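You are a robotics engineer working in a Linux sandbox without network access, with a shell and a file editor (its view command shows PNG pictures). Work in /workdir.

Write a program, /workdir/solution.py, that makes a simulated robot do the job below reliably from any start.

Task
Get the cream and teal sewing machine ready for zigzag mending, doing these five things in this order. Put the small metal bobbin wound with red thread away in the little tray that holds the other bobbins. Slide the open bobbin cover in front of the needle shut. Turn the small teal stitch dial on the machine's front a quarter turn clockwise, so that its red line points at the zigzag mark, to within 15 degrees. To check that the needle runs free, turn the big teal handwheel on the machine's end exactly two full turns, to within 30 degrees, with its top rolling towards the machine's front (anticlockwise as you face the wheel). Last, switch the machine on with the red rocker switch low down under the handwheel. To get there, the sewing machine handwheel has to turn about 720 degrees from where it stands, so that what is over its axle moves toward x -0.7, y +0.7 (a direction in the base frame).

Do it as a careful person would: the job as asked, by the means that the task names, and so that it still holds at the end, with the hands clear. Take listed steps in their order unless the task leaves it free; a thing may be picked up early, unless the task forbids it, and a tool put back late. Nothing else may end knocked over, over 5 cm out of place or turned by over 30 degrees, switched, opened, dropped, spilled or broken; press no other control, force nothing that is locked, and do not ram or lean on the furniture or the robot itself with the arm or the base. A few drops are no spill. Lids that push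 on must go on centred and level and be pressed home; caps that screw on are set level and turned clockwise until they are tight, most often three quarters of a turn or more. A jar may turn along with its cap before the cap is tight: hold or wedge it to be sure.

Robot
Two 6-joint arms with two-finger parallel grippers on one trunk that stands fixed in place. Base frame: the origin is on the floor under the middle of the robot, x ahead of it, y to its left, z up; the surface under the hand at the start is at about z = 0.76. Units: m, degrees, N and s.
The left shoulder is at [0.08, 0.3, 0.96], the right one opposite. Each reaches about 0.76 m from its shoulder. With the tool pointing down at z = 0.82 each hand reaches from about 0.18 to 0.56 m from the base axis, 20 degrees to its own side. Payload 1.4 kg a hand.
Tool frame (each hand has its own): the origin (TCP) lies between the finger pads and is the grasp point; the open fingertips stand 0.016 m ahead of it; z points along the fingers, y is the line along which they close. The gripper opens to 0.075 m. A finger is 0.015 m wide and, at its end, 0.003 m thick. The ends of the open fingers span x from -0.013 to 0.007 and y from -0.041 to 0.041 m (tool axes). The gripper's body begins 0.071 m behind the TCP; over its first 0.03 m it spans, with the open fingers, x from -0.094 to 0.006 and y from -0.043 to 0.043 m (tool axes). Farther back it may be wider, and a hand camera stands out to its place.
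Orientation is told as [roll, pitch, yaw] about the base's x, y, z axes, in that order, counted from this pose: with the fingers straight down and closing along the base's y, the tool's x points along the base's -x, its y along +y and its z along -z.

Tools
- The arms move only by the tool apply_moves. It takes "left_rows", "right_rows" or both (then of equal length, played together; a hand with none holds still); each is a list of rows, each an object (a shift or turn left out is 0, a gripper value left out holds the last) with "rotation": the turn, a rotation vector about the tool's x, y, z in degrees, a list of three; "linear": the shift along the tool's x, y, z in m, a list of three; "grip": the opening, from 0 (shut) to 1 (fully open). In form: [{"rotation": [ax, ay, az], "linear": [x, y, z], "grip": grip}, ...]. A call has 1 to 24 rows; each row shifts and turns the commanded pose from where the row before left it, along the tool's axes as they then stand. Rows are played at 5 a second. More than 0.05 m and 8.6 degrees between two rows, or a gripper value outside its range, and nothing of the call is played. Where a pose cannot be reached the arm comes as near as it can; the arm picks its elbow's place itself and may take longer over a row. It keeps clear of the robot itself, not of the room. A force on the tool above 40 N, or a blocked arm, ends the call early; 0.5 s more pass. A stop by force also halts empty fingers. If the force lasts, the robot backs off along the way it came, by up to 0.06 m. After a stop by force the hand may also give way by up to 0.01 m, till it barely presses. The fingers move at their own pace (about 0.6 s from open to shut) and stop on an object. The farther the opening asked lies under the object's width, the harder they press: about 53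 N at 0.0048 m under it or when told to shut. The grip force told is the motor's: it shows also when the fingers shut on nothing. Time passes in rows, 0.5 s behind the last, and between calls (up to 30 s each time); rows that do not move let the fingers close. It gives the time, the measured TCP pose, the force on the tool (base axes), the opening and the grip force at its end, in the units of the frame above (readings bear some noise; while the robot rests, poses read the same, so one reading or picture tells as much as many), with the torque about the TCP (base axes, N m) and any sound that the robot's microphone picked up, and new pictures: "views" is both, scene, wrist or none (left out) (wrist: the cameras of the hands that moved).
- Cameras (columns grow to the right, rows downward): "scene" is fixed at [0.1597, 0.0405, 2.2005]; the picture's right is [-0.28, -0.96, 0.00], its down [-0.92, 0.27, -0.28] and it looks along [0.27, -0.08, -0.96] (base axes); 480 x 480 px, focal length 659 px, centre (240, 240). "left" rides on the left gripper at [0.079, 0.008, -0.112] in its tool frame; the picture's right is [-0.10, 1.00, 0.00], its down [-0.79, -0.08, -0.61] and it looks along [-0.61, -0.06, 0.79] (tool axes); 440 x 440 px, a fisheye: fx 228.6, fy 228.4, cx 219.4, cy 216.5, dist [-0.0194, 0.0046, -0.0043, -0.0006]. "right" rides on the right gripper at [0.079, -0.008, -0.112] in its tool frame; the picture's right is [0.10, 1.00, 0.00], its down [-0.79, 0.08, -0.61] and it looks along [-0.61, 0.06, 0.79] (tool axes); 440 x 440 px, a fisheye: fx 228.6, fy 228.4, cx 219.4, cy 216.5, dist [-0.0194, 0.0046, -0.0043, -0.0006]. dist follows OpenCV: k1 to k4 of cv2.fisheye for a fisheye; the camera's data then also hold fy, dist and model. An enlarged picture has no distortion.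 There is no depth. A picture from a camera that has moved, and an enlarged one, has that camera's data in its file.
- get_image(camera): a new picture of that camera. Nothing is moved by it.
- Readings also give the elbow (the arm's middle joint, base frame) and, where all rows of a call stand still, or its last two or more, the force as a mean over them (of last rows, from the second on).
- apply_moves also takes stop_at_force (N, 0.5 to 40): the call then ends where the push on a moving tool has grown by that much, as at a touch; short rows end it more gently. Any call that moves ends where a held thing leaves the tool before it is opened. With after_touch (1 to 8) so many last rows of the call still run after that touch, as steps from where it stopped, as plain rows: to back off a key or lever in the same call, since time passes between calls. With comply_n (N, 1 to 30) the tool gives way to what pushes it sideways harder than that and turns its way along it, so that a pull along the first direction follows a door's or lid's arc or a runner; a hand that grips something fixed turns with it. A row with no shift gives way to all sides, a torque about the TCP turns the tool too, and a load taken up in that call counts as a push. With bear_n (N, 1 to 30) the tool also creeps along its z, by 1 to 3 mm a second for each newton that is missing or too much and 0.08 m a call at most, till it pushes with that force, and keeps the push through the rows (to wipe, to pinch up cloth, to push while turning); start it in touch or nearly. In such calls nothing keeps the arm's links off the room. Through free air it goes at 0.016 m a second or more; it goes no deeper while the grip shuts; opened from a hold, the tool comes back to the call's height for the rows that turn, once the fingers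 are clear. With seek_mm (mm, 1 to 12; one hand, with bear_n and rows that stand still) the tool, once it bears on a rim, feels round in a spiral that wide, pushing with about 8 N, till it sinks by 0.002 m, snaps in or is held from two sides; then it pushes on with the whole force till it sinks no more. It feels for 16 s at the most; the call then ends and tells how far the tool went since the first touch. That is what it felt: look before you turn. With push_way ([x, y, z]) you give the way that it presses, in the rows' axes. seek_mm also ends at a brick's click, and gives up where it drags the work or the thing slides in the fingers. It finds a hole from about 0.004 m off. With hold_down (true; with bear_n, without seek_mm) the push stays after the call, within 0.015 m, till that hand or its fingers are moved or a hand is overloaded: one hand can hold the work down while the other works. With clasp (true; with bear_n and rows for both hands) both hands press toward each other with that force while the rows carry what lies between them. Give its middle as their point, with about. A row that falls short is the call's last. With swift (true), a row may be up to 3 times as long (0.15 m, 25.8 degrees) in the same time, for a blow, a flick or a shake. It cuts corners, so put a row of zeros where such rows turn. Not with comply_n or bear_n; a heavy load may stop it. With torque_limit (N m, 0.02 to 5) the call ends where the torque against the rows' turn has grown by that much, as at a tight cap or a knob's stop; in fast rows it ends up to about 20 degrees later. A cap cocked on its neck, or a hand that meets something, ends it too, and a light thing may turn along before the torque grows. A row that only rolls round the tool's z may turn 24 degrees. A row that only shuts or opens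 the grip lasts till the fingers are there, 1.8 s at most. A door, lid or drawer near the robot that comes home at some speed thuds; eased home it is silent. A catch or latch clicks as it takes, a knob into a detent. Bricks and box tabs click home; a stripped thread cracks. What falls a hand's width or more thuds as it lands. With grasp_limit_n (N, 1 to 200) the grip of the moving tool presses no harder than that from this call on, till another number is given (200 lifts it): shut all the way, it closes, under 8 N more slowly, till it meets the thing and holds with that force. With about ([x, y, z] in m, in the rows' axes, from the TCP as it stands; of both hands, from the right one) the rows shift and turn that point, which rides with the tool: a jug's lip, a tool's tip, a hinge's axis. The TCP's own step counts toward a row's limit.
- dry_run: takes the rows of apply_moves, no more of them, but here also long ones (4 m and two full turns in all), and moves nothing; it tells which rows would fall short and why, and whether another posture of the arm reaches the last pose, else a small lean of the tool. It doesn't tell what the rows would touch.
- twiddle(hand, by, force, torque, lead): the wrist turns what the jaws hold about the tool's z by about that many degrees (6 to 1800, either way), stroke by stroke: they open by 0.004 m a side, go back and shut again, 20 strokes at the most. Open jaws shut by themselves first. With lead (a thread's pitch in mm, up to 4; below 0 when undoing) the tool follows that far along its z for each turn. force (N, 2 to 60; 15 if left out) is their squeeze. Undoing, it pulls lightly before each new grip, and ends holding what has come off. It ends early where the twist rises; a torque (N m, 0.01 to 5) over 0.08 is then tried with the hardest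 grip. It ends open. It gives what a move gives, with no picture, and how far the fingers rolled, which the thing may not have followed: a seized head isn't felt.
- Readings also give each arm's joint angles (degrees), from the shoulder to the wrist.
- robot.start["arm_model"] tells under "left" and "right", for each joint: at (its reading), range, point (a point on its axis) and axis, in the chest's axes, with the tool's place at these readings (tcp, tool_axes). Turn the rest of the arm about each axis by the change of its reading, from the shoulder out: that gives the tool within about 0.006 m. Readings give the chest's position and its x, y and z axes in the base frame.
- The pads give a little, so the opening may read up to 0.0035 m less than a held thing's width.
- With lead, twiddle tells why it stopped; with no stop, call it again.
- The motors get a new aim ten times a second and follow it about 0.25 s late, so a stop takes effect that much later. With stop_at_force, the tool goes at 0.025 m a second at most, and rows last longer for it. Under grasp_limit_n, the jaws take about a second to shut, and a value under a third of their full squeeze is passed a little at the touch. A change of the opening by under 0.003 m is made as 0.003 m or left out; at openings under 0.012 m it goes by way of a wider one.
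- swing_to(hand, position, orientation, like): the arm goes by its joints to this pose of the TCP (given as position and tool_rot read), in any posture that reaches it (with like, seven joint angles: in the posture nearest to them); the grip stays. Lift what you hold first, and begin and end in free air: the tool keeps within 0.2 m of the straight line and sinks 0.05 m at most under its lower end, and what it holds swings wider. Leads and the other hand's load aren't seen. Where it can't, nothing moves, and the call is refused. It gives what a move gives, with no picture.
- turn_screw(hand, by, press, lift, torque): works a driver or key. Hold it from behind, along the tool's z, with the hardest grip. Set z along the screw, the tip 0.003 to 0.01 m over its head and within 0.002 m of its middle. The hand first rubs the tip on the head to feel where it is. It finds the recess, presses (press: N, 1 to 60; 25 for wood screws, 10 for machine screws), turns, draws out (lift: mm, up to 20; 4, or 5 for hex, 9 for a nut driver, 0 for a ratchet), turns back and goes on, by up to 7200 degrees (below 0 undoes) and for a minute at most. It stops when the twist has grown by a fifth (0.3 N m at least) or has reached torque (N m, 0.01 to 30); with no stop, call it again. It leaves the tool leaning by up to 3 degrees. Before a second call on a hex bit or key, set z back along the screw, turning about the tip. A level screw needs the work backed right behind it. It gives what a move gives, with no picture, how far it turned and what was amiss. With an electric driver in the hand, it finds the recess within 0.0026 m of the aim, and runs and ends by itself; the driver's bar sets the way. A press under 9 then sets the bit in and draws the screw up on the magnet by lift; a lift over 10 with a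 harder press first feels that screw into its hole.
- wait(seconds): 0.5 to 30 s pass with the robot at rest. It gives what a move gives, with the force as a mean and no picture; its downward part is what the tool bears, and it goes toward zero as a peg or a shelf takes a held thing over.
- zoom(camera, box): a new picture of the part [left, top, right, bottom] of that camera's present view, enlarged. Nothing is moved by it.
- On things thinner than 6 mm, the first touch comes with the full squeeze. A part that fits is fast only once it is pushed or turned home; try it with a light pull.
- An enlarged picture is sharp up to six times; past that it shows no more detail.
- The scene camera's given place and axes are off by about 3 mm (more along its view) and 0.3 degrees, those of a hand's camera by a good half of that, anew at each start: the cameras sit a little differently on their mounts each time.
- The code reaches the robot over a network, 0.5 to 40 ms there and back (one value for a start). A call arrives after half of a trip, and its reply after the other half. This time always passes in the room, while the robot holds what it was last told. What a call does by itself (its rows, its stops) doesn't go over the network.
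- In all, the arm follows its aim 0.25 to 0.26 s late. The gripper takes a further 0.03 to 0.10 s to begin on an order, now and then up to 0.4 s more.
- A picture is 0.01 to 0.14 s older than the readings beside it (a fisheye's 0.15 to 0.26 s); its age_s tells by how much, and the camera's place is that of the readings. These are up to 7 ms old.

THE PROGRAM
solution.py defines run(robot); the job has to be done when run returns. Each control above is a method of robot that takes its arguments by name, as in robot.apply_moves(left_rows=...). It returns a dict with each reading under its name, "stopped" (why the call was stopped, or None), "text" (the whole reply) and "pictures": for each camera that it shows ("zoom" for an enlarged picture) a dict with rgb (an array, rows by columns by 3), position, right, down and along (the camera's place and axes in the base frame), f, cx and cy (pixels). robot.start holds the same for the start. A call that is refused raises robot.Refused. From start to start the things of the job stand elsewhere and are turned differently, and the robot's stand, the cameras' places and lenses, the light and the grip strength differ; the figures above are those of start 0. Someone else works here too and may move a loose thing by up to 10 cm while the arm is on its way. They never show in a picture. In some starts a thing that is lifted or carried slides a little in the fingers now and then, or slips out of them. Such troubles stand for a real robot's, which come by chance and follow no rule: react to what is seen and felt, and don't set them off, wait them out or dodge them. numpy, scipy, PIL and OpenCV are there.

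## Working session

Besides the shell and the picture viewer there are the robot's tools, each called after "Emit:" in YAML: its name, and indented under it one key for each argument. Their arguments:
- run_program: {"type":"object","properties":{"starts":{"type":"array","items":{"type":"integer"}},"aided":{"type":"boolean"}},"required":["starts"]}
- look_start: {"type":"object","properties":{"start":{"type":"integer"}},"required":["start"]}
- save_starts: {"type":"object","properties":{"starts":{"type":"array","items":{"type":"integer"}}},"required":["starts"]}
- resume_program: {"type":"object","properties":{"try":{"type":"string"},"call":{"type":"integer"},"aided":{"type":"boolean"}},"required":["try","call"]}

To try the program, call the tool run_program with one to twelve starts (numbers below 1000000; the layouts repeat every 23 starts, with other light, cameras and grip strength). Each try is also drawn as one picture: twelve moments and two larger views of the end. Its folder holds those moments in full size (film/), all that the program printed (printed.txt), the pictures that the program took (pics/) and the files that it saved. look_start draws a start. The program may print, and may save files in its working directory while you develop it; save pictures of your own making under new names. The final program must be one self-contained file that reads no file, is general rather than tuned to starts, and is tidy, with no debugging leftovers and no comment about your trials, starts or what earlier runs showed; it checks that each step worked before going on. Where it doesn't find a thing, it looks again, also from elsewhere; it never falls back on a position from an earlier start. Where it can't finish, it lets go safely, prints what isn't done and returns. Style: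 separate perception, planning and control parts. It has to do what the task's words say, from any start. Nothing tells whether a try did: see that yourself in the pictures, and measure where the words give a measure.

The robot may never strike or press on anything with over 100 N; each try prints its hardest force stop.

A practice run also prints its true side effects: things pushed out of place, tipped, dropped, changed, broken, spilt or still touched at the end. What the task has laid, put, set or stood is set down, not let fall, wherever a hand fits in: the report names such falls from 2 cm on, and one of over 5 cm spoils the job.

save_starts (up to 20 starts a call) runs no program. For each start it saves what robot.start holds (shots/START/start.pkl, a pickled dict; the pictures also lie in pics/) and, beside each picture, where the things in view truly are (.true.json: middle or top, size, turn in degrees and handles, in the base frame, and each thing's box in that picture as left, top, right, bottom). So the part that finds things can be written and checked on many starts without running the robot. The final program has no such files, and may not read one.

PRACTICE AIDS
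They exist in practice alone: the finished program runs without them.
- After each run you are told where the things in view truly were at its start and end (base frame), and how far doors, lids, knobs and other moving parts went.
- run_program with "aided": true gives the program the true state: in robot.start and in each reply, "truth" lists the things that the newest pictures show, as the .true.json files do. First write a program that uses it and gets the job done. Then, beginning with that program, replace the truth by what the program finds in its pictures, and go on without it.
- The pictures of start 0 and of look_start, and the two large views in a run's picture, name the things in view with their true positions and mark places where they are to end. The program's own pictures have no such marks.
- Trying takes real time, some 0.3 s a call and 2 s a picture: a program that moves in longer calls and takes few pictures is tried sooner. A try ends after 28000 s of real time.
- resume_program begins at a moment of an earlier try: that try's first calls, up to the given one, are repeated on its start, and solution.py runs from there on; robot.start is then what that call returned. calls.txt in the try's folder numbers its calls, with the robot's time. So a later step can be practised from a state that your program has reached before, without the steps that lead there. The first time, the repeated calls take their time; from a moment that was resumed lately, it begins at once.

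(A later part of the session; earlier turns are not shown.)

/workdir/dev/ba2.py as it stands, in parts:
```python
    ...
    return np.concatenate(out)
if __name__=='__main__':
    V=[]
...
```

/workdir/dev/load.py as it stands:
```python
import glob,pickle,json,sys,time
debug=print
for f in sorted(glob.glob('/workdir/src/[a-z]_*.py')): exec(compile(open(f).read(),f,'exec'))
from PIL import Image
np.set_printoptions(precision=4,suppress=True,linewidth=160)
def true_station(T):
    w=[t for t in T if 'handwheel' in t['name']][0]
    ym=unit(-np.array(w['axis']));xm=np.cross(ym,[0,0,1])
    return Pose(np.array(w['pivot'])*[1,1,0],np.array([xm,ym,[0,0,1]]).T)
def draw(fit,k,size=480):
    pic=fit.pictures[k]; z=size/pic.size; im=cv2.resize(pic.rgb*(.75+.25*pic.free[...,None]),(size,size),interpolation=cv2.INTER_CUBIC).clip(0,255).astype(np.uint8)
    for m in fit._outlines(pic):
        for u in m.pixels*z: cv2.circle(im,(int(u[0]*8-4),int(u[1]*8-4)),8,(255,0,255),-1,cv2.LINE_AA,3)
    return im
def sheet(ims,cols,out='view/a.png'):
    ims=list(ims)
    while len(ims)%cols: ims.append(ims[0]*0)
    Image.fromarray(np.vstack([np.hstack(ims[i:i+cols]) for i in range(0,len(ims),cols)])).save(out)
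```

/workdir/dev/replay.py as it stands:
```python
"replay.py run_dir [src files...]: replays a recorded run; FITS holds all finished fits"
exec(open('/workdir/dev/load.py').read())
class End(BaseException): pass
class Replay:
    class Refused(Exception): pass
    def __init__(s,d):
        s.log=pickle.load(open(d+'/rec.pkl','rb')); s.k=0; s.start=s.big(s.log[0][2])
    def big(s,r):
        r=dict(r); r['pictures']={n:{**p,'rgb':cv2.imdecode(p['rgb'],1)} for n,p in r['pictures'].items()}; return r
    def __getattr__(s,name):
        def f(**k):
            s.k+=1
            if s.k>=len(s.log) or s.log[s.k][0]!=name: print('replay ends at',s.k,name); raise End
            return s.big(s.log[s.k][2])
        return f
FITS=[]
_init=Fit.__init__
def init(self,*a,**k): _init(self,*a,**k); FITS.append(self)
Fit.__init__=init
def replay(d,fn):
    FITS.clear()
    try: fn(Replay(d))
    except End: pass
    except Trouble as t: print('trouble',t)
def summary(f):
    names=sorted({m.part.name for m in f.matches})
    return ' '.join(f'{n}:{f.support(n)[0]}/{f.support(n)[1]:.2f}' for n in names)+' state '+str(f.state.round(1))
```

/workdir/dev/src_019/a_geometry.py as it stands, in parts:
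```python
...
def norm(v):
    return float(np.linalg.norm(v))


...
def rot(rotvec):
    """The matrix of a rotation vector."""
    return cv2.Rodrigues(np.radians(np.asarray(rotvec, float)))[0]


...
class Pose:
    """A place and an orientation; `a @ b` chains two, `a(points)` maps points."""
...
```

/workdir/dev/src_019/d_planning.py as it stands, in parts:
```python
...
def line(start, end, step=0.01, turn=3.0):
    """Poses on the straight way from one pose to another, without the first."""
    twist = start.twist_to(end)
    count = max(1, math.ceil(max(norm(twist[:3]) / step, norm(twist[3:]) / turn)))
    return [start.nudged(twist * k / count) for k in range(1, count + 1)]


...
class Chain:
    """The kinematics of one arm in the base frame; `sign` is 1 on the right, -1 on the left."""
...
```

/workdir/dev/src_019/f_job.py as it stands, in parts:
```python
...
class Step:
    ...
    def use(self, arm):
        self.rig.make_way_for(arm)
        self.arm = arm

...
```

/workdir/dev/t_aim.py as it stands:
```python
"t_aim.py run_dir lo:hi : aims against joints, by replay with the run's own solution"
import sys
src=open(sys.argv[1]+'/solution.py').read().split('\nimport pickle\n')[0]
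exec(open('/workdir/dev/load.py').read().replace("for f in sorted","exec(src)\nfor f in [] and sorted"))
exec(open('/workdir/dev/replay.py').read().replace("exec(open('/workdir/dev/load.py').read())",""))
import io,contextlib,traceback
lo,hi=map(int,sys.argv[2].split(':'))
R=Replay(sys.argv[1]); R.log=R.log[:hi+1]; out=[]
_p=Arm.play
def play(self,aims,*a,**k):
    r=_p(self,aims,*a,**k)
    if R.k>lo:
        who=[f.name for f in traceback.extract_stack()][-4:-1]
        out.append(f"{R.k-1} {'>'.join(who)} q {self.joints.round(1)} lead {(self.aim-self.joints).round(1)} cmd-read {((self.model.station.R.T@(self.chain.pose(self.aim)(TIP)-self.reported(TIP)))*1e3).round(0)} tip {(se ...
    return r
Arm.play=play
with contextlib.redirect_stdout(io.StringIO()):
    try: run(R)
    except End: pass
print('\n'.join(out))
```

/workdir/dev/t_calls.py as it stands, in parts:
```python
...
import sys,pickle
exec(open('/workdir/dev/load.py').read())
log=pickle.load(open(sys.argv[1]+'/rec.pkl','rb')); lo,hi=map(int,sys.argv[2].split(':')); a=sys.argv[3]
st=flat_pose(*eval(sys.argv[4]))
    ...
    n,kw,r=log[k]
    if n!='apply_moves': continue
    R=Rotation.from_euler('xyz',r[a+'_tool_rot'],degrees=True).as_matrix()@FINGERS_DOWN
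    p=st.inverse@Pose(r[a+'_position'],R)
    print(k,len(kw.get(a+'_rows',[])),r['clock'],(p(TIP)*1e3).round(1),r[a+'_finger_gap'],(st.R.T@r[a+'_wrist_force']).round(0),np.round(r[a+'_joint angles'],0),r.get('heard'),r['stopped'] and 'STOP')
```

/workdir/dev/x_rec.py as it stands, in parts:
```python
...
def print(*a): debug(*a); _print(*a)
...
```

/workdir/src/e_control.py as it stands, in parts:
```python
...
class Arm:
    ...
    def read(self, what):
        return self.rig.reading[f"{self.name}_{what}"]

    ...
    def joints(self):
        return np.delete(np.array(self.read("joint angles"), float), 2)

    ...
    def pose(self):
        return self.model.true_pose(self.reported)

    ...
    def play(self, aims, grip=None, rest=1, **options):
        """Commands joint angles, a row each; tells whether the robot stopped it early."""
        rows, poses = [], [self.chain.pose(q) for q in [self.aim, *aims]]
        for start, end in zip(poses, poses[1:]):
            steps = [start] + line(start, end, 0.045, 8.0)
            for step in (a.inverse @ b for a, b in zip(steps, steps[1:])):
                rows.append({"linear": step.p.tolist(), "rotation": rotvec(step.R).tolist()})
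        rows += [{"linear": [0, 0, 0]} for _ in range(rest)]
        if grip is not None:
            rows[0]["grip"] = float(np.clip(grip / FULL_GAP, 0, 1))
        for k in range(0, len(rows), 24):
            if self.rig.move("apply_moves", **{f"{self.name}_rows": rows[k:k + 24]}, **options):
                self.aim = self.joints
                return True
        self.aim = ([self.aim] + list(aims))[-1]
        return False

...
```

View /workdir/view/a.png

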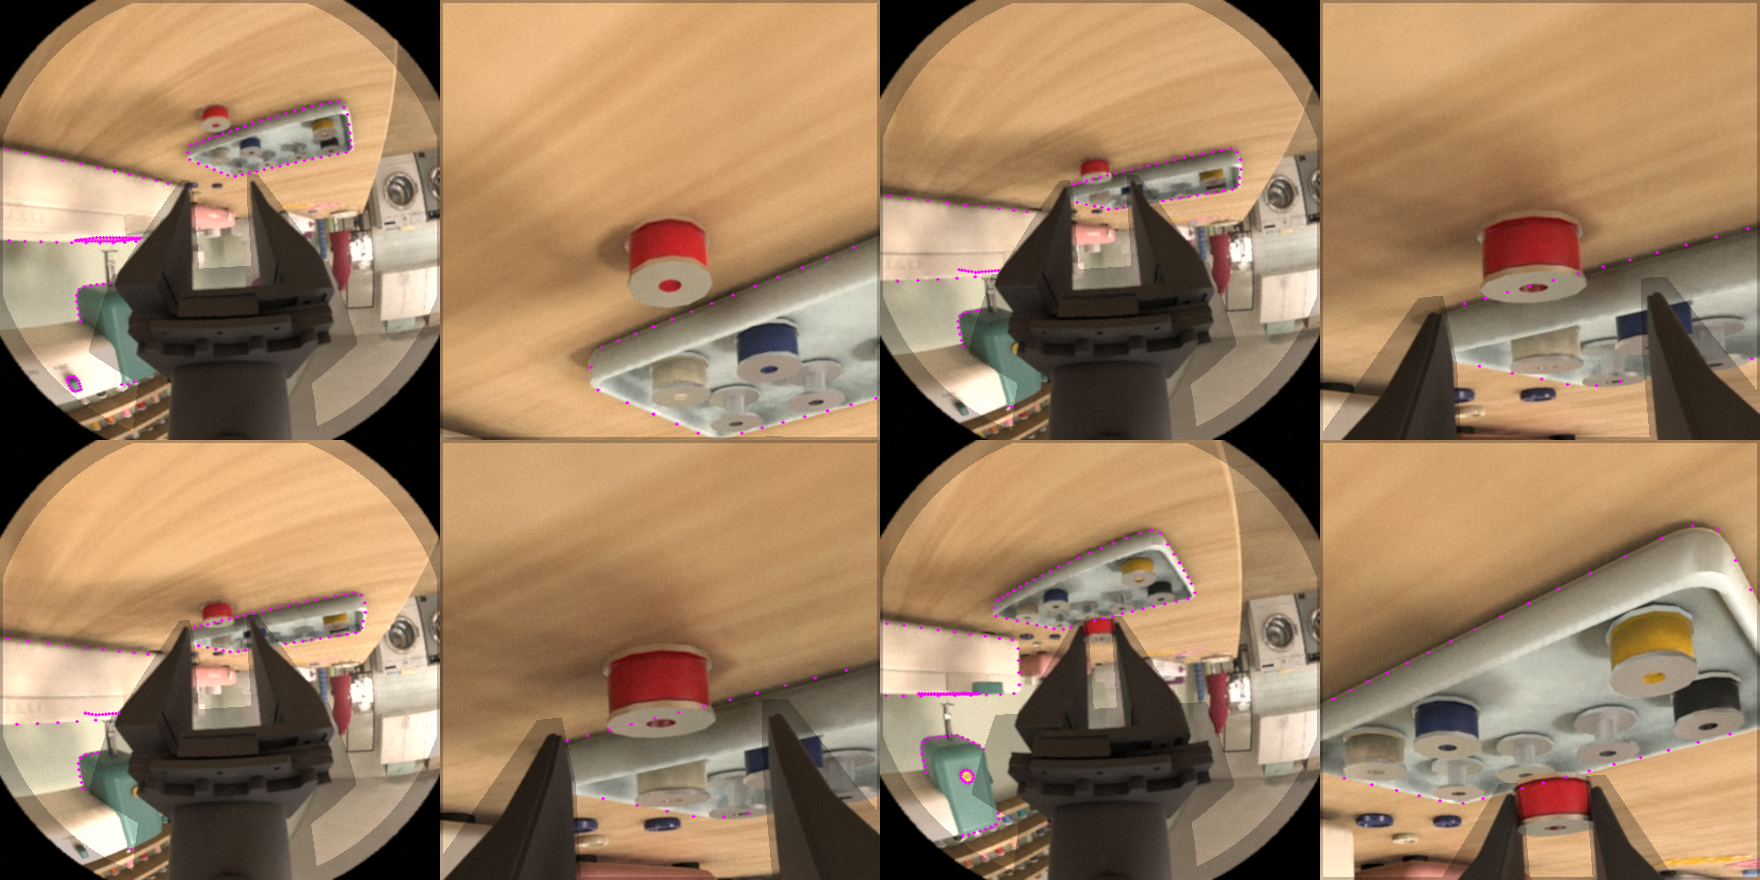

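```bash
cd /workdir && python dev/t_aim.py runs/019_start58 697:757 | sed 's/glide>//; s/>follow//; s/>ease//' | cut -c1-160
```

```text
700 trace q [ 7.1 75.6 35.1  4.  55.3 13.1] lead [-0.1  1.5 -2.4  1.3 -0.6 -0. ] cmd-read [ 1. -0. -3.] tip [-20. -50. 848.]
701 settle q [ 7.  76.7 32.3  4.9 54.9 12.9] lead [-0.   1.3 -1.5  1.4 -0.6 -0.3] cmd-read [-2.  0. -7.] tip [-16. -50. 852.]
702 settle q [ 7.2 77.2 33.1  6.4 54.7 12.8] lead [ 0.  -1.1  0.3 -0.1 -0.4 -0.3] cmd-read [ 1.  1. 12.] tip [-24. -49. 837.]
703 settle q [ 7.  76.7 31.8  5.1 54.9 12.8] lead [ 0.  -1.3  1.6 -0.4  0.1 -0.3] cmd-read [-1. -0.  6.] tip [-16. -50. 855.]
704 settle q [ 7.1 76.6 33.9  4.8 54.9 12.8] lead [ 0.1 -1.5  0.9 -0.3  0.1 -0.3] cmd-read [ 1.  1. 12.] tip [-20. -50. 843.]
708 trace q [ 6.9 78.5 28.7  6.  54.6 13.5] lead [-0.1  1.6 -1.7  1.1 -0.2 -0.1] cmd-read [-0. -1. -9.] tip [-19. -49. 853.]
709 settle q [ 6.9 79.5 27.9  6.7 54.6 13.2] lead [-0.1  1.5 -2.1  1.1 -0.2 -0.2] cmd-read [ 1. -1. -5.] tip [-20. -49. 845.]
710 settle q [ 7.  81.5 28.2  8.3 54.6 13.3] lead [0. 0. 0. 0. 0. 0.] cmd-read [-0.  0.  1.] tip [-28. -50. 814.]
711 let_go>trace q [ 6.9 79.7 28.1  7.  54.7 13.1] lead [0. 0. 0. 0. 0. 0.] cmd-read [0. 0. 0.] tip [-21. -50. 840.]
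713 tour>travel q [ 36.   46.5  84.9 -32.2 124.7   7.4] lead [-0.2  1.1 -0.6  1.4 -0.6  1. ] cmd-read [  1.  -0. -14.] tip [-126.   56.  927.]
717 tour>travel q [ 25.   42.5  98.5 -43.6  99.2  46.4] lead [-0.1 -0.3  0.2  0.9 -0.3  1.1] cmd-read [-1. -1. -2.] tip [-122.   30.  919.]
721 poke>travel q [ 8.  67.3 48.  -4.4 60.5 16.4] lead [-0.2  2.7 -2.4  2.6 -0.7 -0.1] cmd-read [ -3.  -1. -22.] tip [-15. -50. 867.]
725 trace q [ 7.6 70.7 42.6 -0.7 60.  15.2] lead [-0.   1.2 -0.5  0.9 -0.1 -0.1] cmd-read [ -3.  -1. -14.] tip [-15. -50. 859.]
726 settle q [ 7.7 71.2 41.8  0.5 60.  15.4] lead [ 0.1  1.4  0.3  0.1 -0.1  0.2] cmd-read [ -4.   1. -19.] tip [-17. -49. 856.]
727 settle q [ 7.7 71.6 42.4  0.  60.  15.4] lead [ 0.1  1.1  0.5 -0.5 -0.1  0.2] cmd-read [ -3.   1. -16.] tip [-18. -49. 848.]
728 settle q [ 7.8 71.4 42.8 -0.5 60.1 15.4] lead [ 0.  -0.5  0.3 -0.3 -0.2  0.2] cmd-read [-0.  1.  4.] tip [-18. -49. 850.]
729 settle q [ 7.7 71.  42.1  0.  60.  15.4] lead [-0.1 -0.1  0.2  0.  -0.1  0.2] cmd-read [-1. -1. -1.] tip [-16. -49. 858.]
733 trace q [ 7.8 71.7 39.2  1.3 60.1 15.3] lead [ 0.1  0.9  1.2 -0.1  0.2  0.2] cmd-read [ -5.   0. -21.] tip [-14. -48. 866.]
734 settle q [ 7.8 72.5 41.2  1.5 60.3 15.4] lead [ 0.1  0.5  0.9 -1.   0.   0.2] cmd-read [-2.  1. -9.] tip [-21. -50. 840.]
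735 settle q [ 8.  72.2 39.3  0.6 60.3 15.4] lead [-0.1 -0.6  1.3 -0.8 -0.3  0.2] cmd-read [-1.  0.  0.] tip [-13. -47. 861.]
736 settle q [ 7.7 72.  41.   1.6 60.2 15.5] lead [-0.  -0.5  1.1 -0.5 -0.3  0.1] cmd-read [-2.  0.  0.] tip [-20. -51. 847.]
737 settle q [ 7.8 71.5 38.8  1.6 60.  15. ] lead [ 0.1 -0.   1.8 -1.3 -0.1  0.2] cmd-read [-3.  1. -9.] tip [-13. -49. 871.]
738 trace q [ 9.4 74.4 41.6 -3.2 61.6 16. ] lead [ 0.3  2.1 -1.6  0.1  0.3  0.5] cmd-read [  0.   2. -13.] tip [-18. -32. 828.]
739 settle q [ 9.5 77.1 38.  -2.6 61.7 16. ] lead [0.3 1.  0.4 0.2 0.4 0.6] cmd-read [ -4.   2. -15.] tip [-14. -31. 821.]
740 settle q [ 9.6 76.2 39.8 -2.  61.8 16.5] lead [ 0.2 -0.7  0.6 -0.4  0.3  0.3] cmd-read [-0.  2.  5.] tip [-19. -31. 817.]
741 settle q [ 9.4 75.7 40.6 -2.9 61.9 15.9] lead [ 0.  -0.5  0.1 -0.1  0.2  0.1] cmd-read [ 1. -0.  6.] tip [-18. -34. 819.]
742 settle q [ 9.5 75.7 39.6 -2.7 61.9 16.1] lead [ 0.1  0.7  0.1  0.3 -0.3  0.3] cmd-read [-3.  2. -9.] tip [-15. -32. 826.]
746 trace q [ 9.7 76.8 37.2 -1.2 61.8 16.1] lead [ 0.2  0.8  0.3 -0.1 -0.2  0.5] cmd-read [ -4.   3. -12.] tip [-16. -32. 827.]
747 settle q [ 9.8 77.2 36.6 -0.9 61.8 16.6] lead [ 0.1  0.6  1.7 -1.  -0.2  0.2] cmd-read [ -5.   1. -17.] tip [-15. -31. 827.]
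748 settle q [ 9.7 77.4 37.6 -1.6 61.8 16.1] lead [ 0.2 -0.8  2.  -1.1 -0.2  0. ] cmd-read [-3.  2. -1.] tip [-17. -32. 818.]
749 settle q [ 9.8 77.1 38.9 -2.  61.9 16.2] lead [ 0.1 -0.9  1.1 -0.7 -0.3  0.3] cmd-read [-1.  2.  6.] tip [-20. -32. 813.]
750 settle q [ 9.8 76.5 36.9 -1.7 61.6 16.3] lead [ 0.1 -0.4  0.7  0.3 -0.1  0.3] cmd-read [-3.  2. -2.] tip [-14. -30. 835.]
751 run_up>trace q [10.  76.7 37.8 -1.4 62.1 16.5] lead [ 0.3  1.3 -0.1  0.4  0.2  0.3] cmd-read [ -4.   3. -17.] tip [-17. -29. 825.]
752 run_up>step_to q [10.4 77.6 37.  -1.4 62.3 16.5] lead [ 0.2  1.2 -0.2  0.5  0.2  0.3] cmd-read [ -4.   2. -15.] tip [-18. -25. 819.]
753 run_up>step_to q [10.5 78.3 35.2 -0.5 62.4 16.5] lead [0.3 0.7 1.  0.  0.4 0.5] cmd-read [ -5.   2. -17.] tip [-16. -24. 822.]
754 run_up>step_to q [11.  78.8 35.6 -0.4 62.8 16.7] lead [ 0.2  0.1  1.  -0.4  0.4  0.6] cmd-read [-3.  2. -7.] tip [-20. -19. 812.]
755 run_up>step_to q [11.2 78.2 34.4  0.  63.3 17. ] lead [ 0.2  0.3  1.6 -0.9  0.3  0.6] cmd-read [ -4.   1. -15.] tip [-16. -16. 828.]
756 run_up>step_to q [11.5 78.7 34.8 -0.6 63.5 17.1] lead [ 0.3  0.5  1.1 -0.4  0.2  0.6] cmd-read [ -4.   2. -13.] tip [-18. -13. 820.]
```

```bash
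cd /workdir && cat > dev/t_fric.py <<'EOF'
"command steps against joint steps in small free moves"
exec(open('/workdir/dev/load.py').read())
import matplotlib; matplotlib.use('Agg'); import matplotlib.pyplot as plt
def series(d,a):
    log=pickle.load(open(d+'/rec.pkl','rb')); ch=Chain(1 if a=='right' else -1)
    J=lambda r:np.delete(np.array(r[a+'_joint angles'],float),2)
    q=J(log[0][2]); cmd=ch.pose(q); out=[]; aim=q
    for k,(n,kw,r) in enumerate(log[1:],1):
        if n!='apply_moves' or a+'_rows' not in kw: continue
        for row in kw[a+'_rows']: cmd=cmd@Pose(row['linear'],rot(row.get('rotation',[0,0,0])))
        q2=J(r)
        if r['stopped']: cmd=ch.pose(q2)
        a2=ch.joints(cmd); out.append((k,a2-aim,q2-q,q2,r[a+'_finger_gap'],len(kw[a+'_rows']),a2-q2)); aim,q=a2,q2
    return out
if __name__=='__main__':
    runs=sys.argv[1:]; fig,ax=plt.subplots(len(runs),4,figsize=(16,3*len(runs)))
    for i,spec in enumerate(runs):
        d,a=spec.split(':'); S=series('runs/'+d,a)
        for c,j in enumerate((1,2,3,4)):
            last=0; P=[]
            for k,da,dq,q,gap,n,lead in S:
                if np.abs(da).max()<4 and (gap>.073 or .039<gap<.041 or (gap<.001 and n==4)) and last: P.append((abs(da[j]),dq[j]*np.sign(da[j]),np.sign(da[j])!=last))
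                if abs(dq[j])>.15: last=np.sign(dq[j])
            P=np.array(P); A=ax[i,c]; A.scatter(P[:,0],P[:,1],c=np.where(P[:,2]>0,'r','b'),s=8); A.plot([0,3],[0,3],'k',lw=.5); A.set_xlim(0,3); A.set_ylim(-1,3); A.set_title(f'{spec} j{j}',fontsize=8); A.grid()
    plt.tight_layout(); plt.savefig('view/a.png',dpi=80)
EOF
python dev/t_fric.py 019_start58:right 019_start72:left 019_start53:right 019_start69:right
```

```text
Traceback (most recent call last):
  File "/workdir/dev/t_fric.py", line 3, in <module>
    import matplotlib; matplotlib.use('Agg'); import matplotlib.pyplot as plt
    ^^^^^^^^^^^^^^^^^
ModuleNotFoundError: No module named 'matplotlib'
```

View /workdir/view/a.png

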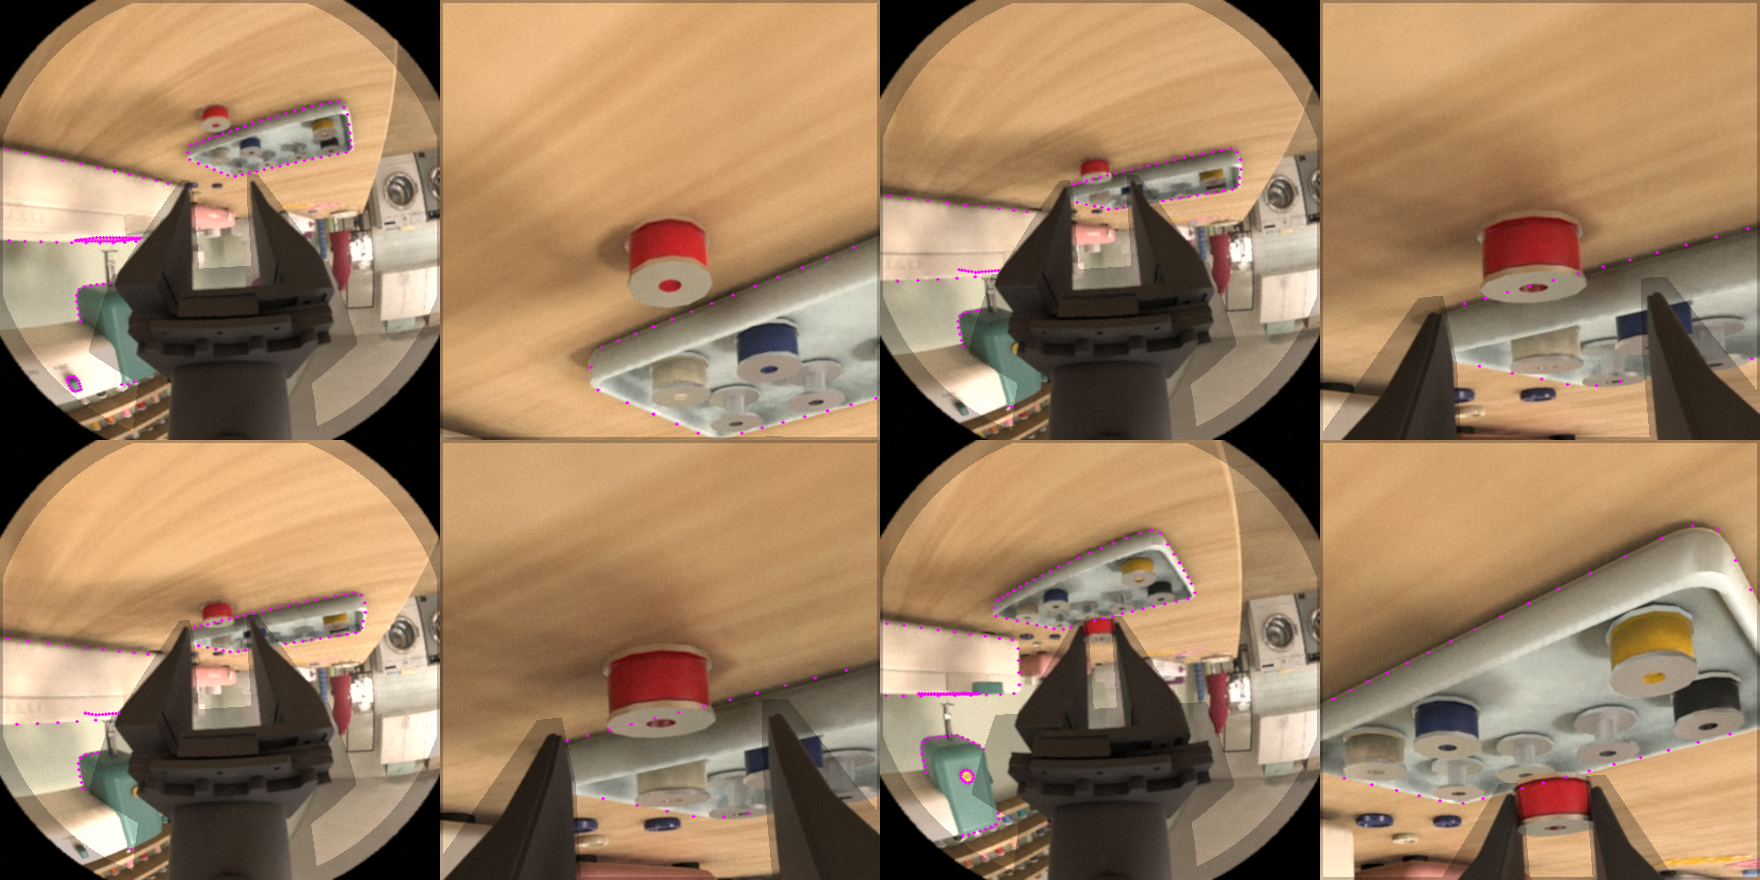

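```bash
cd /workdir && python - <<'EOF'
s=open('dev/t_fric.py').read()
s=s.replace("import matplotlib; matplotlib.use('Agg'); import matplotlib.pyplot as plt\n","")
s=s.replace("fig,ax=plt.subplots(len(runs),4,figsize=(16,3*len(runs)))","ims=[]")
a=s.index("            P=np.array(P); A=")
s=s[:a]+'''            im=np.full((240,240,3),255,np.uint8); T=lambda x,y:(int(x*75+5),int(180-y*60))
            for g in range(4): cv2.line(im,T(g,-1),T(g,3),(220,)*3); cv2.line(im,T(0,g),T(3,g),(220,)*3)
            cv2.line(im,T(0,0),T(3,3),(0,0,0))
            for x,y,rv in P: cv2.circle(im,T(x,y),2,(255,0,0) if rv else (0,0,255),-1)
            cv2.putText(im,f'{spec[9:]} j{j}',(8,14),0,.45,(0,0,0)); ims.append(im)
    sheet(ims,4)
'''
open('dev/t_fric.py','w').write(s)
EOF
python dev/t_fric.py 019_start58:right 019_start72:left 019_start53:right 019_start69:right
```

```text
(no output)
```

View /workdir/view/a.png

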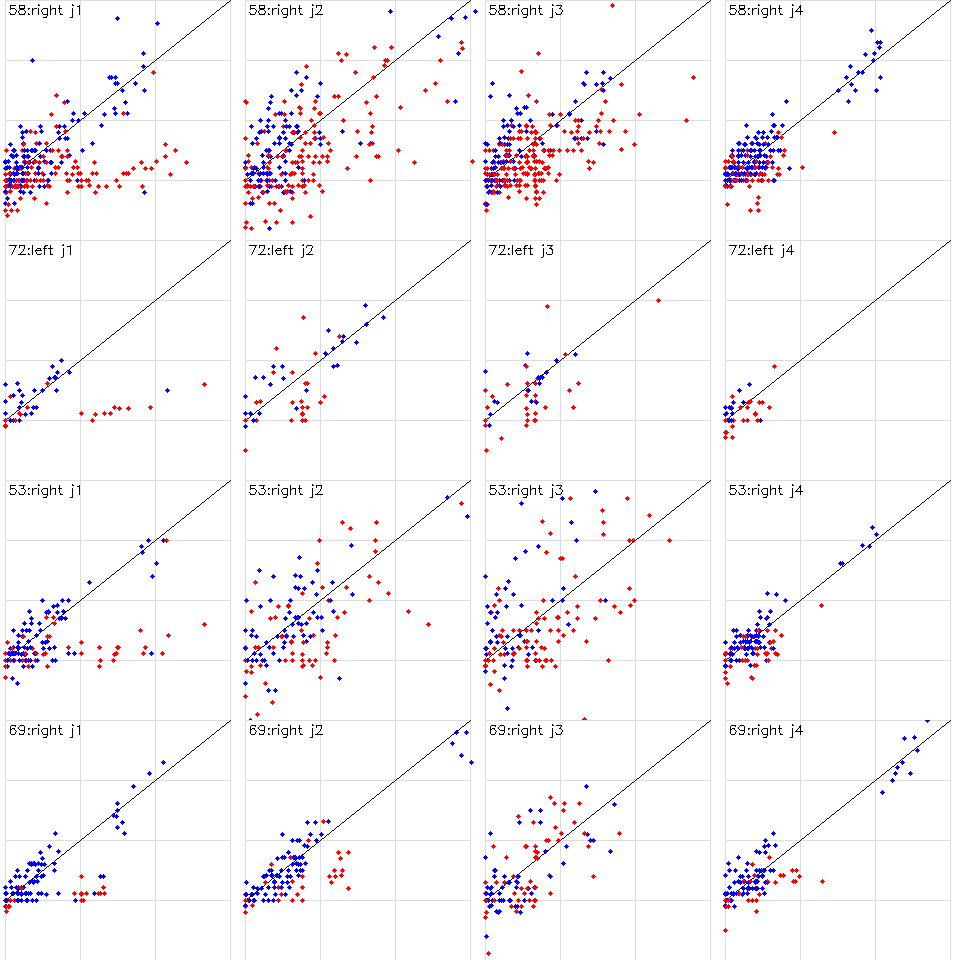

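```bash
cd /workdir && cat > /tmp/t.py <<'EOF'
exec(open('/workdir/dev/load.py').read())
for d,a in (('019_start58','right'),('019_start72','left'),('019_start53','right'),('019_start69','right')):
    log=pickle.load(open('runs/'+d+'/rec.pkl','rb')); D=[]
    for k in range(2,len(log)-2):
        if log[k][0]=='wait' and a+'_rows' in log[k-1][1]:
            r0,r1=log[k-1][2],log[k][2]
            p1=np.array(log[k+1][2]['pictures'][a]['position']); p2=np.array(log[k+2][2]['pictures']['zoom']['position'])
            D.append([k,len(log[k-1][1][a+'_rows']),*(np.subtract(r1[a+'_position'],r0[a+'_position'])*1e3).round(1),*np.delete(np.subtract(r1[a+'_joint angles'],r0[a+'_joint angles']),2).round(1),norm(p1-p2)*1e3])
    D=np.array(D); print(d,len(D),'rms',np.sqrt((D[:,2:]**2).mean(0)).round(2))
    if '58' in d: print(D[-14:].round(1))
EOF
python /tmp/t.py
```

```text
019_start58 45 rms [0.13 0.12 0.35 0.01 0.03 0.06 0.05 0.01 0.01 0.  ]
[[631.    4.    0.    0.   -0.2   0.    0.    0.    0.   -0.1   0.    0. ]
 [657.    4.    0.   -0.1  -0.1   0.    0.   -0.1   0.    0.    0.    0. ]
 [663.    5.    0.    0.1   0.    0.    0.    0.    0.    0.    0.    0. ]
 [671.    4.   -0.1   0.    0.2   0.    0.    0.    0.1   0.    0.    0. ]
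 [693.    4.    0.1  -0.1   0.    0.    0.    0.    0.    0.    0.    0. ]
 [698.    5.   -0.1   0.   -1.    0.    0.1   0.   -0.1   0.    0.    0. ]
 [706.    4.   -0.7   0.4  -1.9   0.    0.    0.3  -0.1   0.    0.    0. ]
 [715.   13.    0.1  -0.1   0.1   0.    0.    0.    0.    0.    0.    0. ]
 [719.   11.    0.   -0.1   0.    0.    0.    0.1   0.    0.    0.    0. ]
 [723.   24.    0.    0.    0.1   0.    0.    0.    0.    0.    0.    0. ]
 [731.    4.    0.    0.    0.2   0.    0.    0.    0.    0.    0.    0. ]
 [744.    4.   -0.1   0.   -0.3   0.    0.    0.    0.    0.    0.    0. ]
 [775.   12.    0.   -0.1   0.    0.    0.    0.    0.    0.    0.    0. ]
 [779.   11.    0.    0.    0.    0.    0.    0.    0.    0.    0.    0. ]]
019_start72 18 rms [0.15 0.25 0.43 0.03 0.03 0.05 0.05 0.   0.03 0.  ]
019_start53 24 rms [0.17 0.12 0.31 0.   0.03 0.06 0.02 0.03 0.02 0.  ]
019_start69 19 rms [0.07 0.08 0.09 0.02 0.   0.02 0.   0.   0.03 0.  ]
```

```bash
cd /workdir && ls && wc -l src/* && cat dev/mk.sh && cat dev/ed.py
```

```text
dev
pics
runs
shots
solution.py
src
start0
view
  112 src/a_geometry.py
  155 src/b_models.py
  446 src/c_perception.py
  306 src/d_planning.py
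  288 src/e_control.py
  379 src/f_job.py
 1686 total
#!/bin/bash
# mk.sh experiment.py -> solution.py ; with no arguments: the final file, without debug lines
cd /workdir
if [ $# = 0 ]; then cat src/[a-z]_*.py | grep -v -E "^\s*debug\(|# DEBUG$" > solution.py
else (cat src/[a-z]_*.py; echo; echo "debug = print"; cat "$@") > solution.py; fi
python -c "import ast;ast.parse(open('solution.py').read())"
B,C,D,E,F=['/workdir/src/'+n for n in('b_models.py','c_perception.py','d_planning.py','e_control.py','f_job.py')]; A='/workdir/src/a_geometry.py'
def sub(path, old, new):
    s=open(path).read(); assert s.count(old)==1, (path, s.count(old), old); open(path,'w').write(s.replace(old,new))
def span(path, first, last, new):
    s=open(path).read(); a=s.index(first); b=s.index(last,a) if last else len(s); open(path,'w').write(s[:a]+new+s[b:])
```

```bash
cd /workdir && cat src/a_geometry.py src/b_models.py
```

```text
"""Gets the sewing machine ready for zigzag mending.

Parts: geometry and models, perception, planning, control, and the job itself.
Units are metres and degrees. The machine frame lies on the floor under the root of
the handwheel: x points from the machine's front to its back, y to the needle end.
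"""
import contextlib
import copy
import itertools
import math
from dataclasses import dataclass, field, replace

import cv2
import numpy as np
from scipy.spatial.transform import Rotation

# --------------------------------------------------------------------------------------
# Geometry
# --------------------------------------------------------------------------------------

X, Y, Z = np.eye(3)


def vec(*values):
    return np.array(values, float)


def norm(v):
    return float(np.linalg.norm(v))


def unit(v):
    return np.asarray(v, float) / norm(v)


def rot(rotvec):
    """The matrix of a rotation vector."""
    return cv2.Rodrigues(np.radians(np.asarray(rotvec, float)))[0]


def rotvec(matrix):
    return Rotation.from_matrix(matrix).as_rotvec(degrees=True)


def wrap(angle, period=360.0):
    return (angle + period / 2) % period - period / 2


class Pose:
    """A place and an orientation; `a @ b` chains two, `a(points)` maps points."""

    def __init__(self, p=(0, 0, 0), R=None):
        self.p = np.asarray(p, float)
        self.R = np.eye(3) if R is None else R

    def __matmul__(self, other):
        return Pose(self.R @ other.p + self.p, self.R @ other.R)

    def __call__(self, points):
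        return np.asarray(points, float) @ self.R.T + self.p

    @property
    def inverse(self):
        return Pose(-self.R.T @ self.p, self.R.T)

    @property
    def yaw(self):
        return math.degrees(math.atan2(self.R[1, 0], self.R[0, 0]))

    def shifted(self, shift):
        return Pose(self.p + shift, self.R)

    def nudged(self, twist):
        """Shifted by twist[:3] and turned about its own origin by twist[3:], in outer axes."""
        return Pose(self.p + twist[:3], rot(twist[3:]) @ self.R)

    def twist_to(self, other):
        return np.r_[other.p - self.p, rotvec(other.R @ self.R.T)]

    def turned_about(self, point, turn):
        R = rot(turn)
        return Pose(point + R @ (self.p - point), R @ self.R)


def flat_pose(x, y, yaw):
    return Pose((x, y, 0), rot(Z * yaw))


def rounded_box(low, high, radius=0.0):
    """Points whose convex hull is a box with rounded edges."""
    low, high = np.asarray(low, float) + radius, np.asarray(high, float) - radius
    octant = [unit(d) for d in itertools.product(range(3), repeat=3) if max(d) == 2]
    points = []
    for upper in itertools.product((False, True), repeat=3):
        corner, signs = np.where(upper, high, low), np.where(upper, 1, -1)
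        points += [corner + radius * signs * d for d in octant] if radius else [corner]
    return np.array(points)


def turned_shape(centre, axis, profile, sides=32):
    """Points on a body of revolution; the profile lists (distance along the axis, radius)."""
    u = X if abs(axis[0]) < 0.5 else Y
    angles = np.arange(sides)[:, None] * 2 * np.pi / sides
    ring = np.cos(angles) * u + np.sin(angles) * np.cross(axis, u)
    return np.vstack([np.asarray(centre) + along * axis + r * ring for along, r in profile])


def box_distance(points, low, high):
    """Signed distance of points from a box, negative inside."""
    out = np.maximum(np.asarray(low) - points, points - np.asarray(high))
    return np.linalg.norm(np.maximum(out, 0), axis=-1) + np.minimum(out.max(axis=-1), 0)

# --------------------------------------------------------------------------------------
# Models of the things of the job
# --------------------------------------------------------------------------------------

DESK = 0.76
WOOD = vec(1.25, 1.0, 0.73)


def tint(rgb):
    """Green against red: teal is well above 0, cream near 0, wood below, red far below."""
    return (rgb[..., 1] - rgb[..., 0]) / (rgb[..., 1] + rgb[..., 0] + 10)


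def darkness(rgb):
    return -np.log(np.maximum(rgb.max(axis=-1), 0) + 8)


def blueness(rgb):
    """Blue against red: cream is a little below 0, wood well below."""
    return (rgb[..., 2] - rgb[..., 0]) / (rgb[..., 2] + rgb[..., 0] + 10)


@dataclass(eq=False)
class Part:
    """A convex shape whose outline, within `zone`, shows as a step of `contrast` in a cue."""
    name: str
    points: np.ndarray
    contrast: float
    inside: tuple = (-np.inf, np.inf)
    landmark: bool = False
    cue: object = tint
    zone: tuple = ((-np.inf,) * 3, (np.inf,) * 3)


@dataclass(eq=False)
class Thing:
    """A rigid body; `slack` is how unsure its pose is along and about x, y and z."""
    parts: list
    pose: Pose = field(default_factory=Pose)
    slack: tuple = (0,) * 6
    blockers: tuple = ()


@dataclass(eq=False)
class Knob:
    """A round teal control that is to be turned about `axis`; its face bears a radial mark."""
    name: str
    face: np.ndarray
    inward: np.ndarray
    axis: np.ndarray
    height: float
    width: float
    mark_radii: tuple


TEAL, RED = (0.06, 1.0), (-1.0, -0.25)

WHEEL = Knob("wheel", vec(0, -0.022, 1.0), Y, -Y, 0.022, 0.071, (0.021, 0.029))
DIAL = Knob("dial", vec(-0.0897, 0.057, 0.96), X, X, 0.019, 0.037, (0.008, 0.014))
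SWITCH_TOP = vec(-0.0203, -0.009, 0.817)
DISPLAY = vec(-0.0712, 0.032, 0.8742), vec(-0.0711, 0.082, 0.8962)
TAB_SHUT = vec(-0.1105, 0.34, 0.834)
COVER_TRAVEL = 0.042
TRAY_HALF = vec(0.075, 0.045)
TRAY_INNER_HALF = vec(0.070, 0.040)
TRAY_FLOOR, TRAY_RIM = DESK + 0.004, DESK + 0.012
BOBBIN_RADIUS, BOBBIN_HEIGHT = 0.0106, 0.0115

MACHINE_BOXES = {
    "bed": ((-0.096, 0.0, DESK), (0.095, 0.42, 0.84)),
    "pillar": ((-0.071, 0.0, 0.83), (0.071, 0.116, 1.052)),
    "arm": ((-0.056, 0.1, 0.97), (0.059, 0.305, 1.052)),
    "head": ((-0.061, 0.296, 0.91), (0.059, 0.39, 1.052)),
    "top": ((-0.068, 0.098, 1.0), (0.036, 0.33, 1.072)),
    "wheel": ((-0.033, -0.022, 0.967), (0.033, 0.0, 1.033)),
    "dial": ((-0.09, 0.039, 0.942), (-0.07, 0.075, 0.978)),
    "cover": ((-0.152, 0.318, 0.828), (-0.09, 0.362, 0.842)),
}


def make_machine():
    wheel = turned_shape((0, 0, 1.0), Y, [(-0.0012, 0.0354), (-0.0186, 0.0354), (-0.0222, 0.0318)])
    dial = turned_shape((0, 0.057, 0.96), X,
                        [(-0.0705, 0.0186), (-0.0883, 0.0186), (-0.0896, 0.0173)])
    ring = turned_shape((0.014, 0.1193, 0), Z, [(1.0503, 0.0202), (1.0705, 0.0202)])
    button = turned_shape((0, 0.338, 0.95), X, [(-0.056, 0.0085), (-0.0615, 0.0085)])
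    head = rounded_box((-0.0563, 0.2956, 0.9106), (0.059, 0.3815, 1.0519), 0.0199)
    slider = rounded_box((-0.0677, 0.2263, 1.0036), (-0.055, 0.2377, 1.0184), 0.0015)
    plate = rounded_box((-0.047, 0.2997, 0.8393), (0.042, 0.3803, 0.8394))
    bed = rounded_box((-0.0957, 0.0, 0.7667), (0.094, 0.42, 0.8405), 0.0072)
    rocker = Pose((-0.0205, -0.004, 0.8054), rot(7 * X))(
        rounded_box((-0.0085, -0.0036, -0.0156), (0.0085, 0.0, 0.0156), 0.0015))
    rocker = np.vstack([rocker, rocker * (1, 0, 1) + (0, -0.001, 0.0005)])
    parts = [Part("wheel", wheel, 0.17, TEAL, True, zone=((-1, -1, 0), (1, -0.003, 2))),
             Part("dial", dial, 0.17, TEAL, True),
             Part("head", head, 0.17, TEAL, True), Part("ring", ring, 0.17, TEAL),
             Part("slider", slider, 0.17), Part("button", button, -0.25),
             Part("display", rounded_box(*DISPLAY), 0.06), Part("plate", plate, 0.2, cue=darkness),
             Part("bed", bed, 0.15, (-0.2, 0.1), cue=blueness),
             Part("switch", rocker, -0.4, RED, True)]
    insets = {"bed": 0.008, "pillar": 0.004, "arm": 0.004, "head": 0.018}
    return Thing(parts, blockers=tuple((np.add(MACHINE_BOXES[name][0], inset),
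                                        np.subtract(MACHINE_BOXES[name][1], inset))
                                       for name, inset in insets.items()))


def make_cover(opening, slack):
    tab = rounded_box(TAB_SHUT + (0, -0.015, -0.006), TAB_SHUT + (0.013, 0.015, 0.006), 0.002)
    return Thing([Part("tab", tab, 0.17, TEAL, True)], Pose(-X * opening), (slack, 0, 0, 0, 0, 0))


def make_tray(pose, slack):
    corner, points = 0.0081, []
    for z, inset in ((TRAY_RIM, 0.0019), (TRAY_RIM - 0.0019, 0), (DESK + 0.0005, 0.0016)):
        for signs in itertools.product((-1, 1), repeat=2):
            for a in np.linspace(0, np.pi / 2, 5):
                edge = TRAY_HALF + 0.0002 - corner + (corner - inset) * vec(np.cos(a), np.sin(a))
                points.append([*(edge * signs), z])
    return Thing([Part("tray", np.array(points), 0.18, (-0.22, 0.15), True, blueness)], pose,
                 (slack, slack, 0, 0, 0, 500 * slack))


def make_bobbin(pose):
    """The red bobbin; its pose is that of its middle, with z along its axle."""
    top = BOBBIN_HEIGHT / 2

    def disc(*profile):
        return turned_shape((0, 0, 0), Z, profile, 16)

    return Thing([Part("flange", disc((top, BOBBIN_RADIUS)), 0.1, (-0.22, 0.1)),
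                  Part("thread", disc((0.0007 - top, 0.0098), (top - 0.001, 0.0098)), -0.3, RED),
                  Part("hole", disc((top, 0.003)), -0.25)], pose)


def make_fingers(gap):
    """The ends of both fingers, in tool axes."""
    profile = [(0.0041, 0.016, 0.0025), (0.0067, 0.0134, 0.0025), (-0.0058, 0.016, 0.0025),
               (0.0044, -0.014, 0.0094), (-0.031, -0.014, 0.0094)]
    shapes = [np.array([(x, side * (gap / 2 + y), z) for x, z, thickness in profile
                        for y in (0.0003, thickness)]) for side in (-1, 1)]
    zone = ((-0.02, -0.1, -0.004), (0.1, 0.1, 0.1))
    return Thing([Part("finger", shape, 0.5, cue=darkness, zone=zone) for shape in shapes])


def hand_hulls(gap):
    """Convex shapes that together cover the hand, in tool axes."""
    profile = [(-0.009, 0.0165, 0.004), (0.007, 0.0165, 0.004),
               (0.007, -0.06, 0.022), (-0.08, -0.06, 0.022)]
    fingers = [np.array([(x, side * (gap / 2 + y), z) for x, z, thickness in profile
                         for y in (0, thickness)]) for side in (-1, 1)]
    half = max(0.043, gap / 2 + 0.024)
    return fingers + [rounded_box((-0.094, -half, -0.095), (0.008, half, -0.06)),
                      rounded_box((-0.075, -0.032, -0.2), (-0.012, 0.032, -0.09))]
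```

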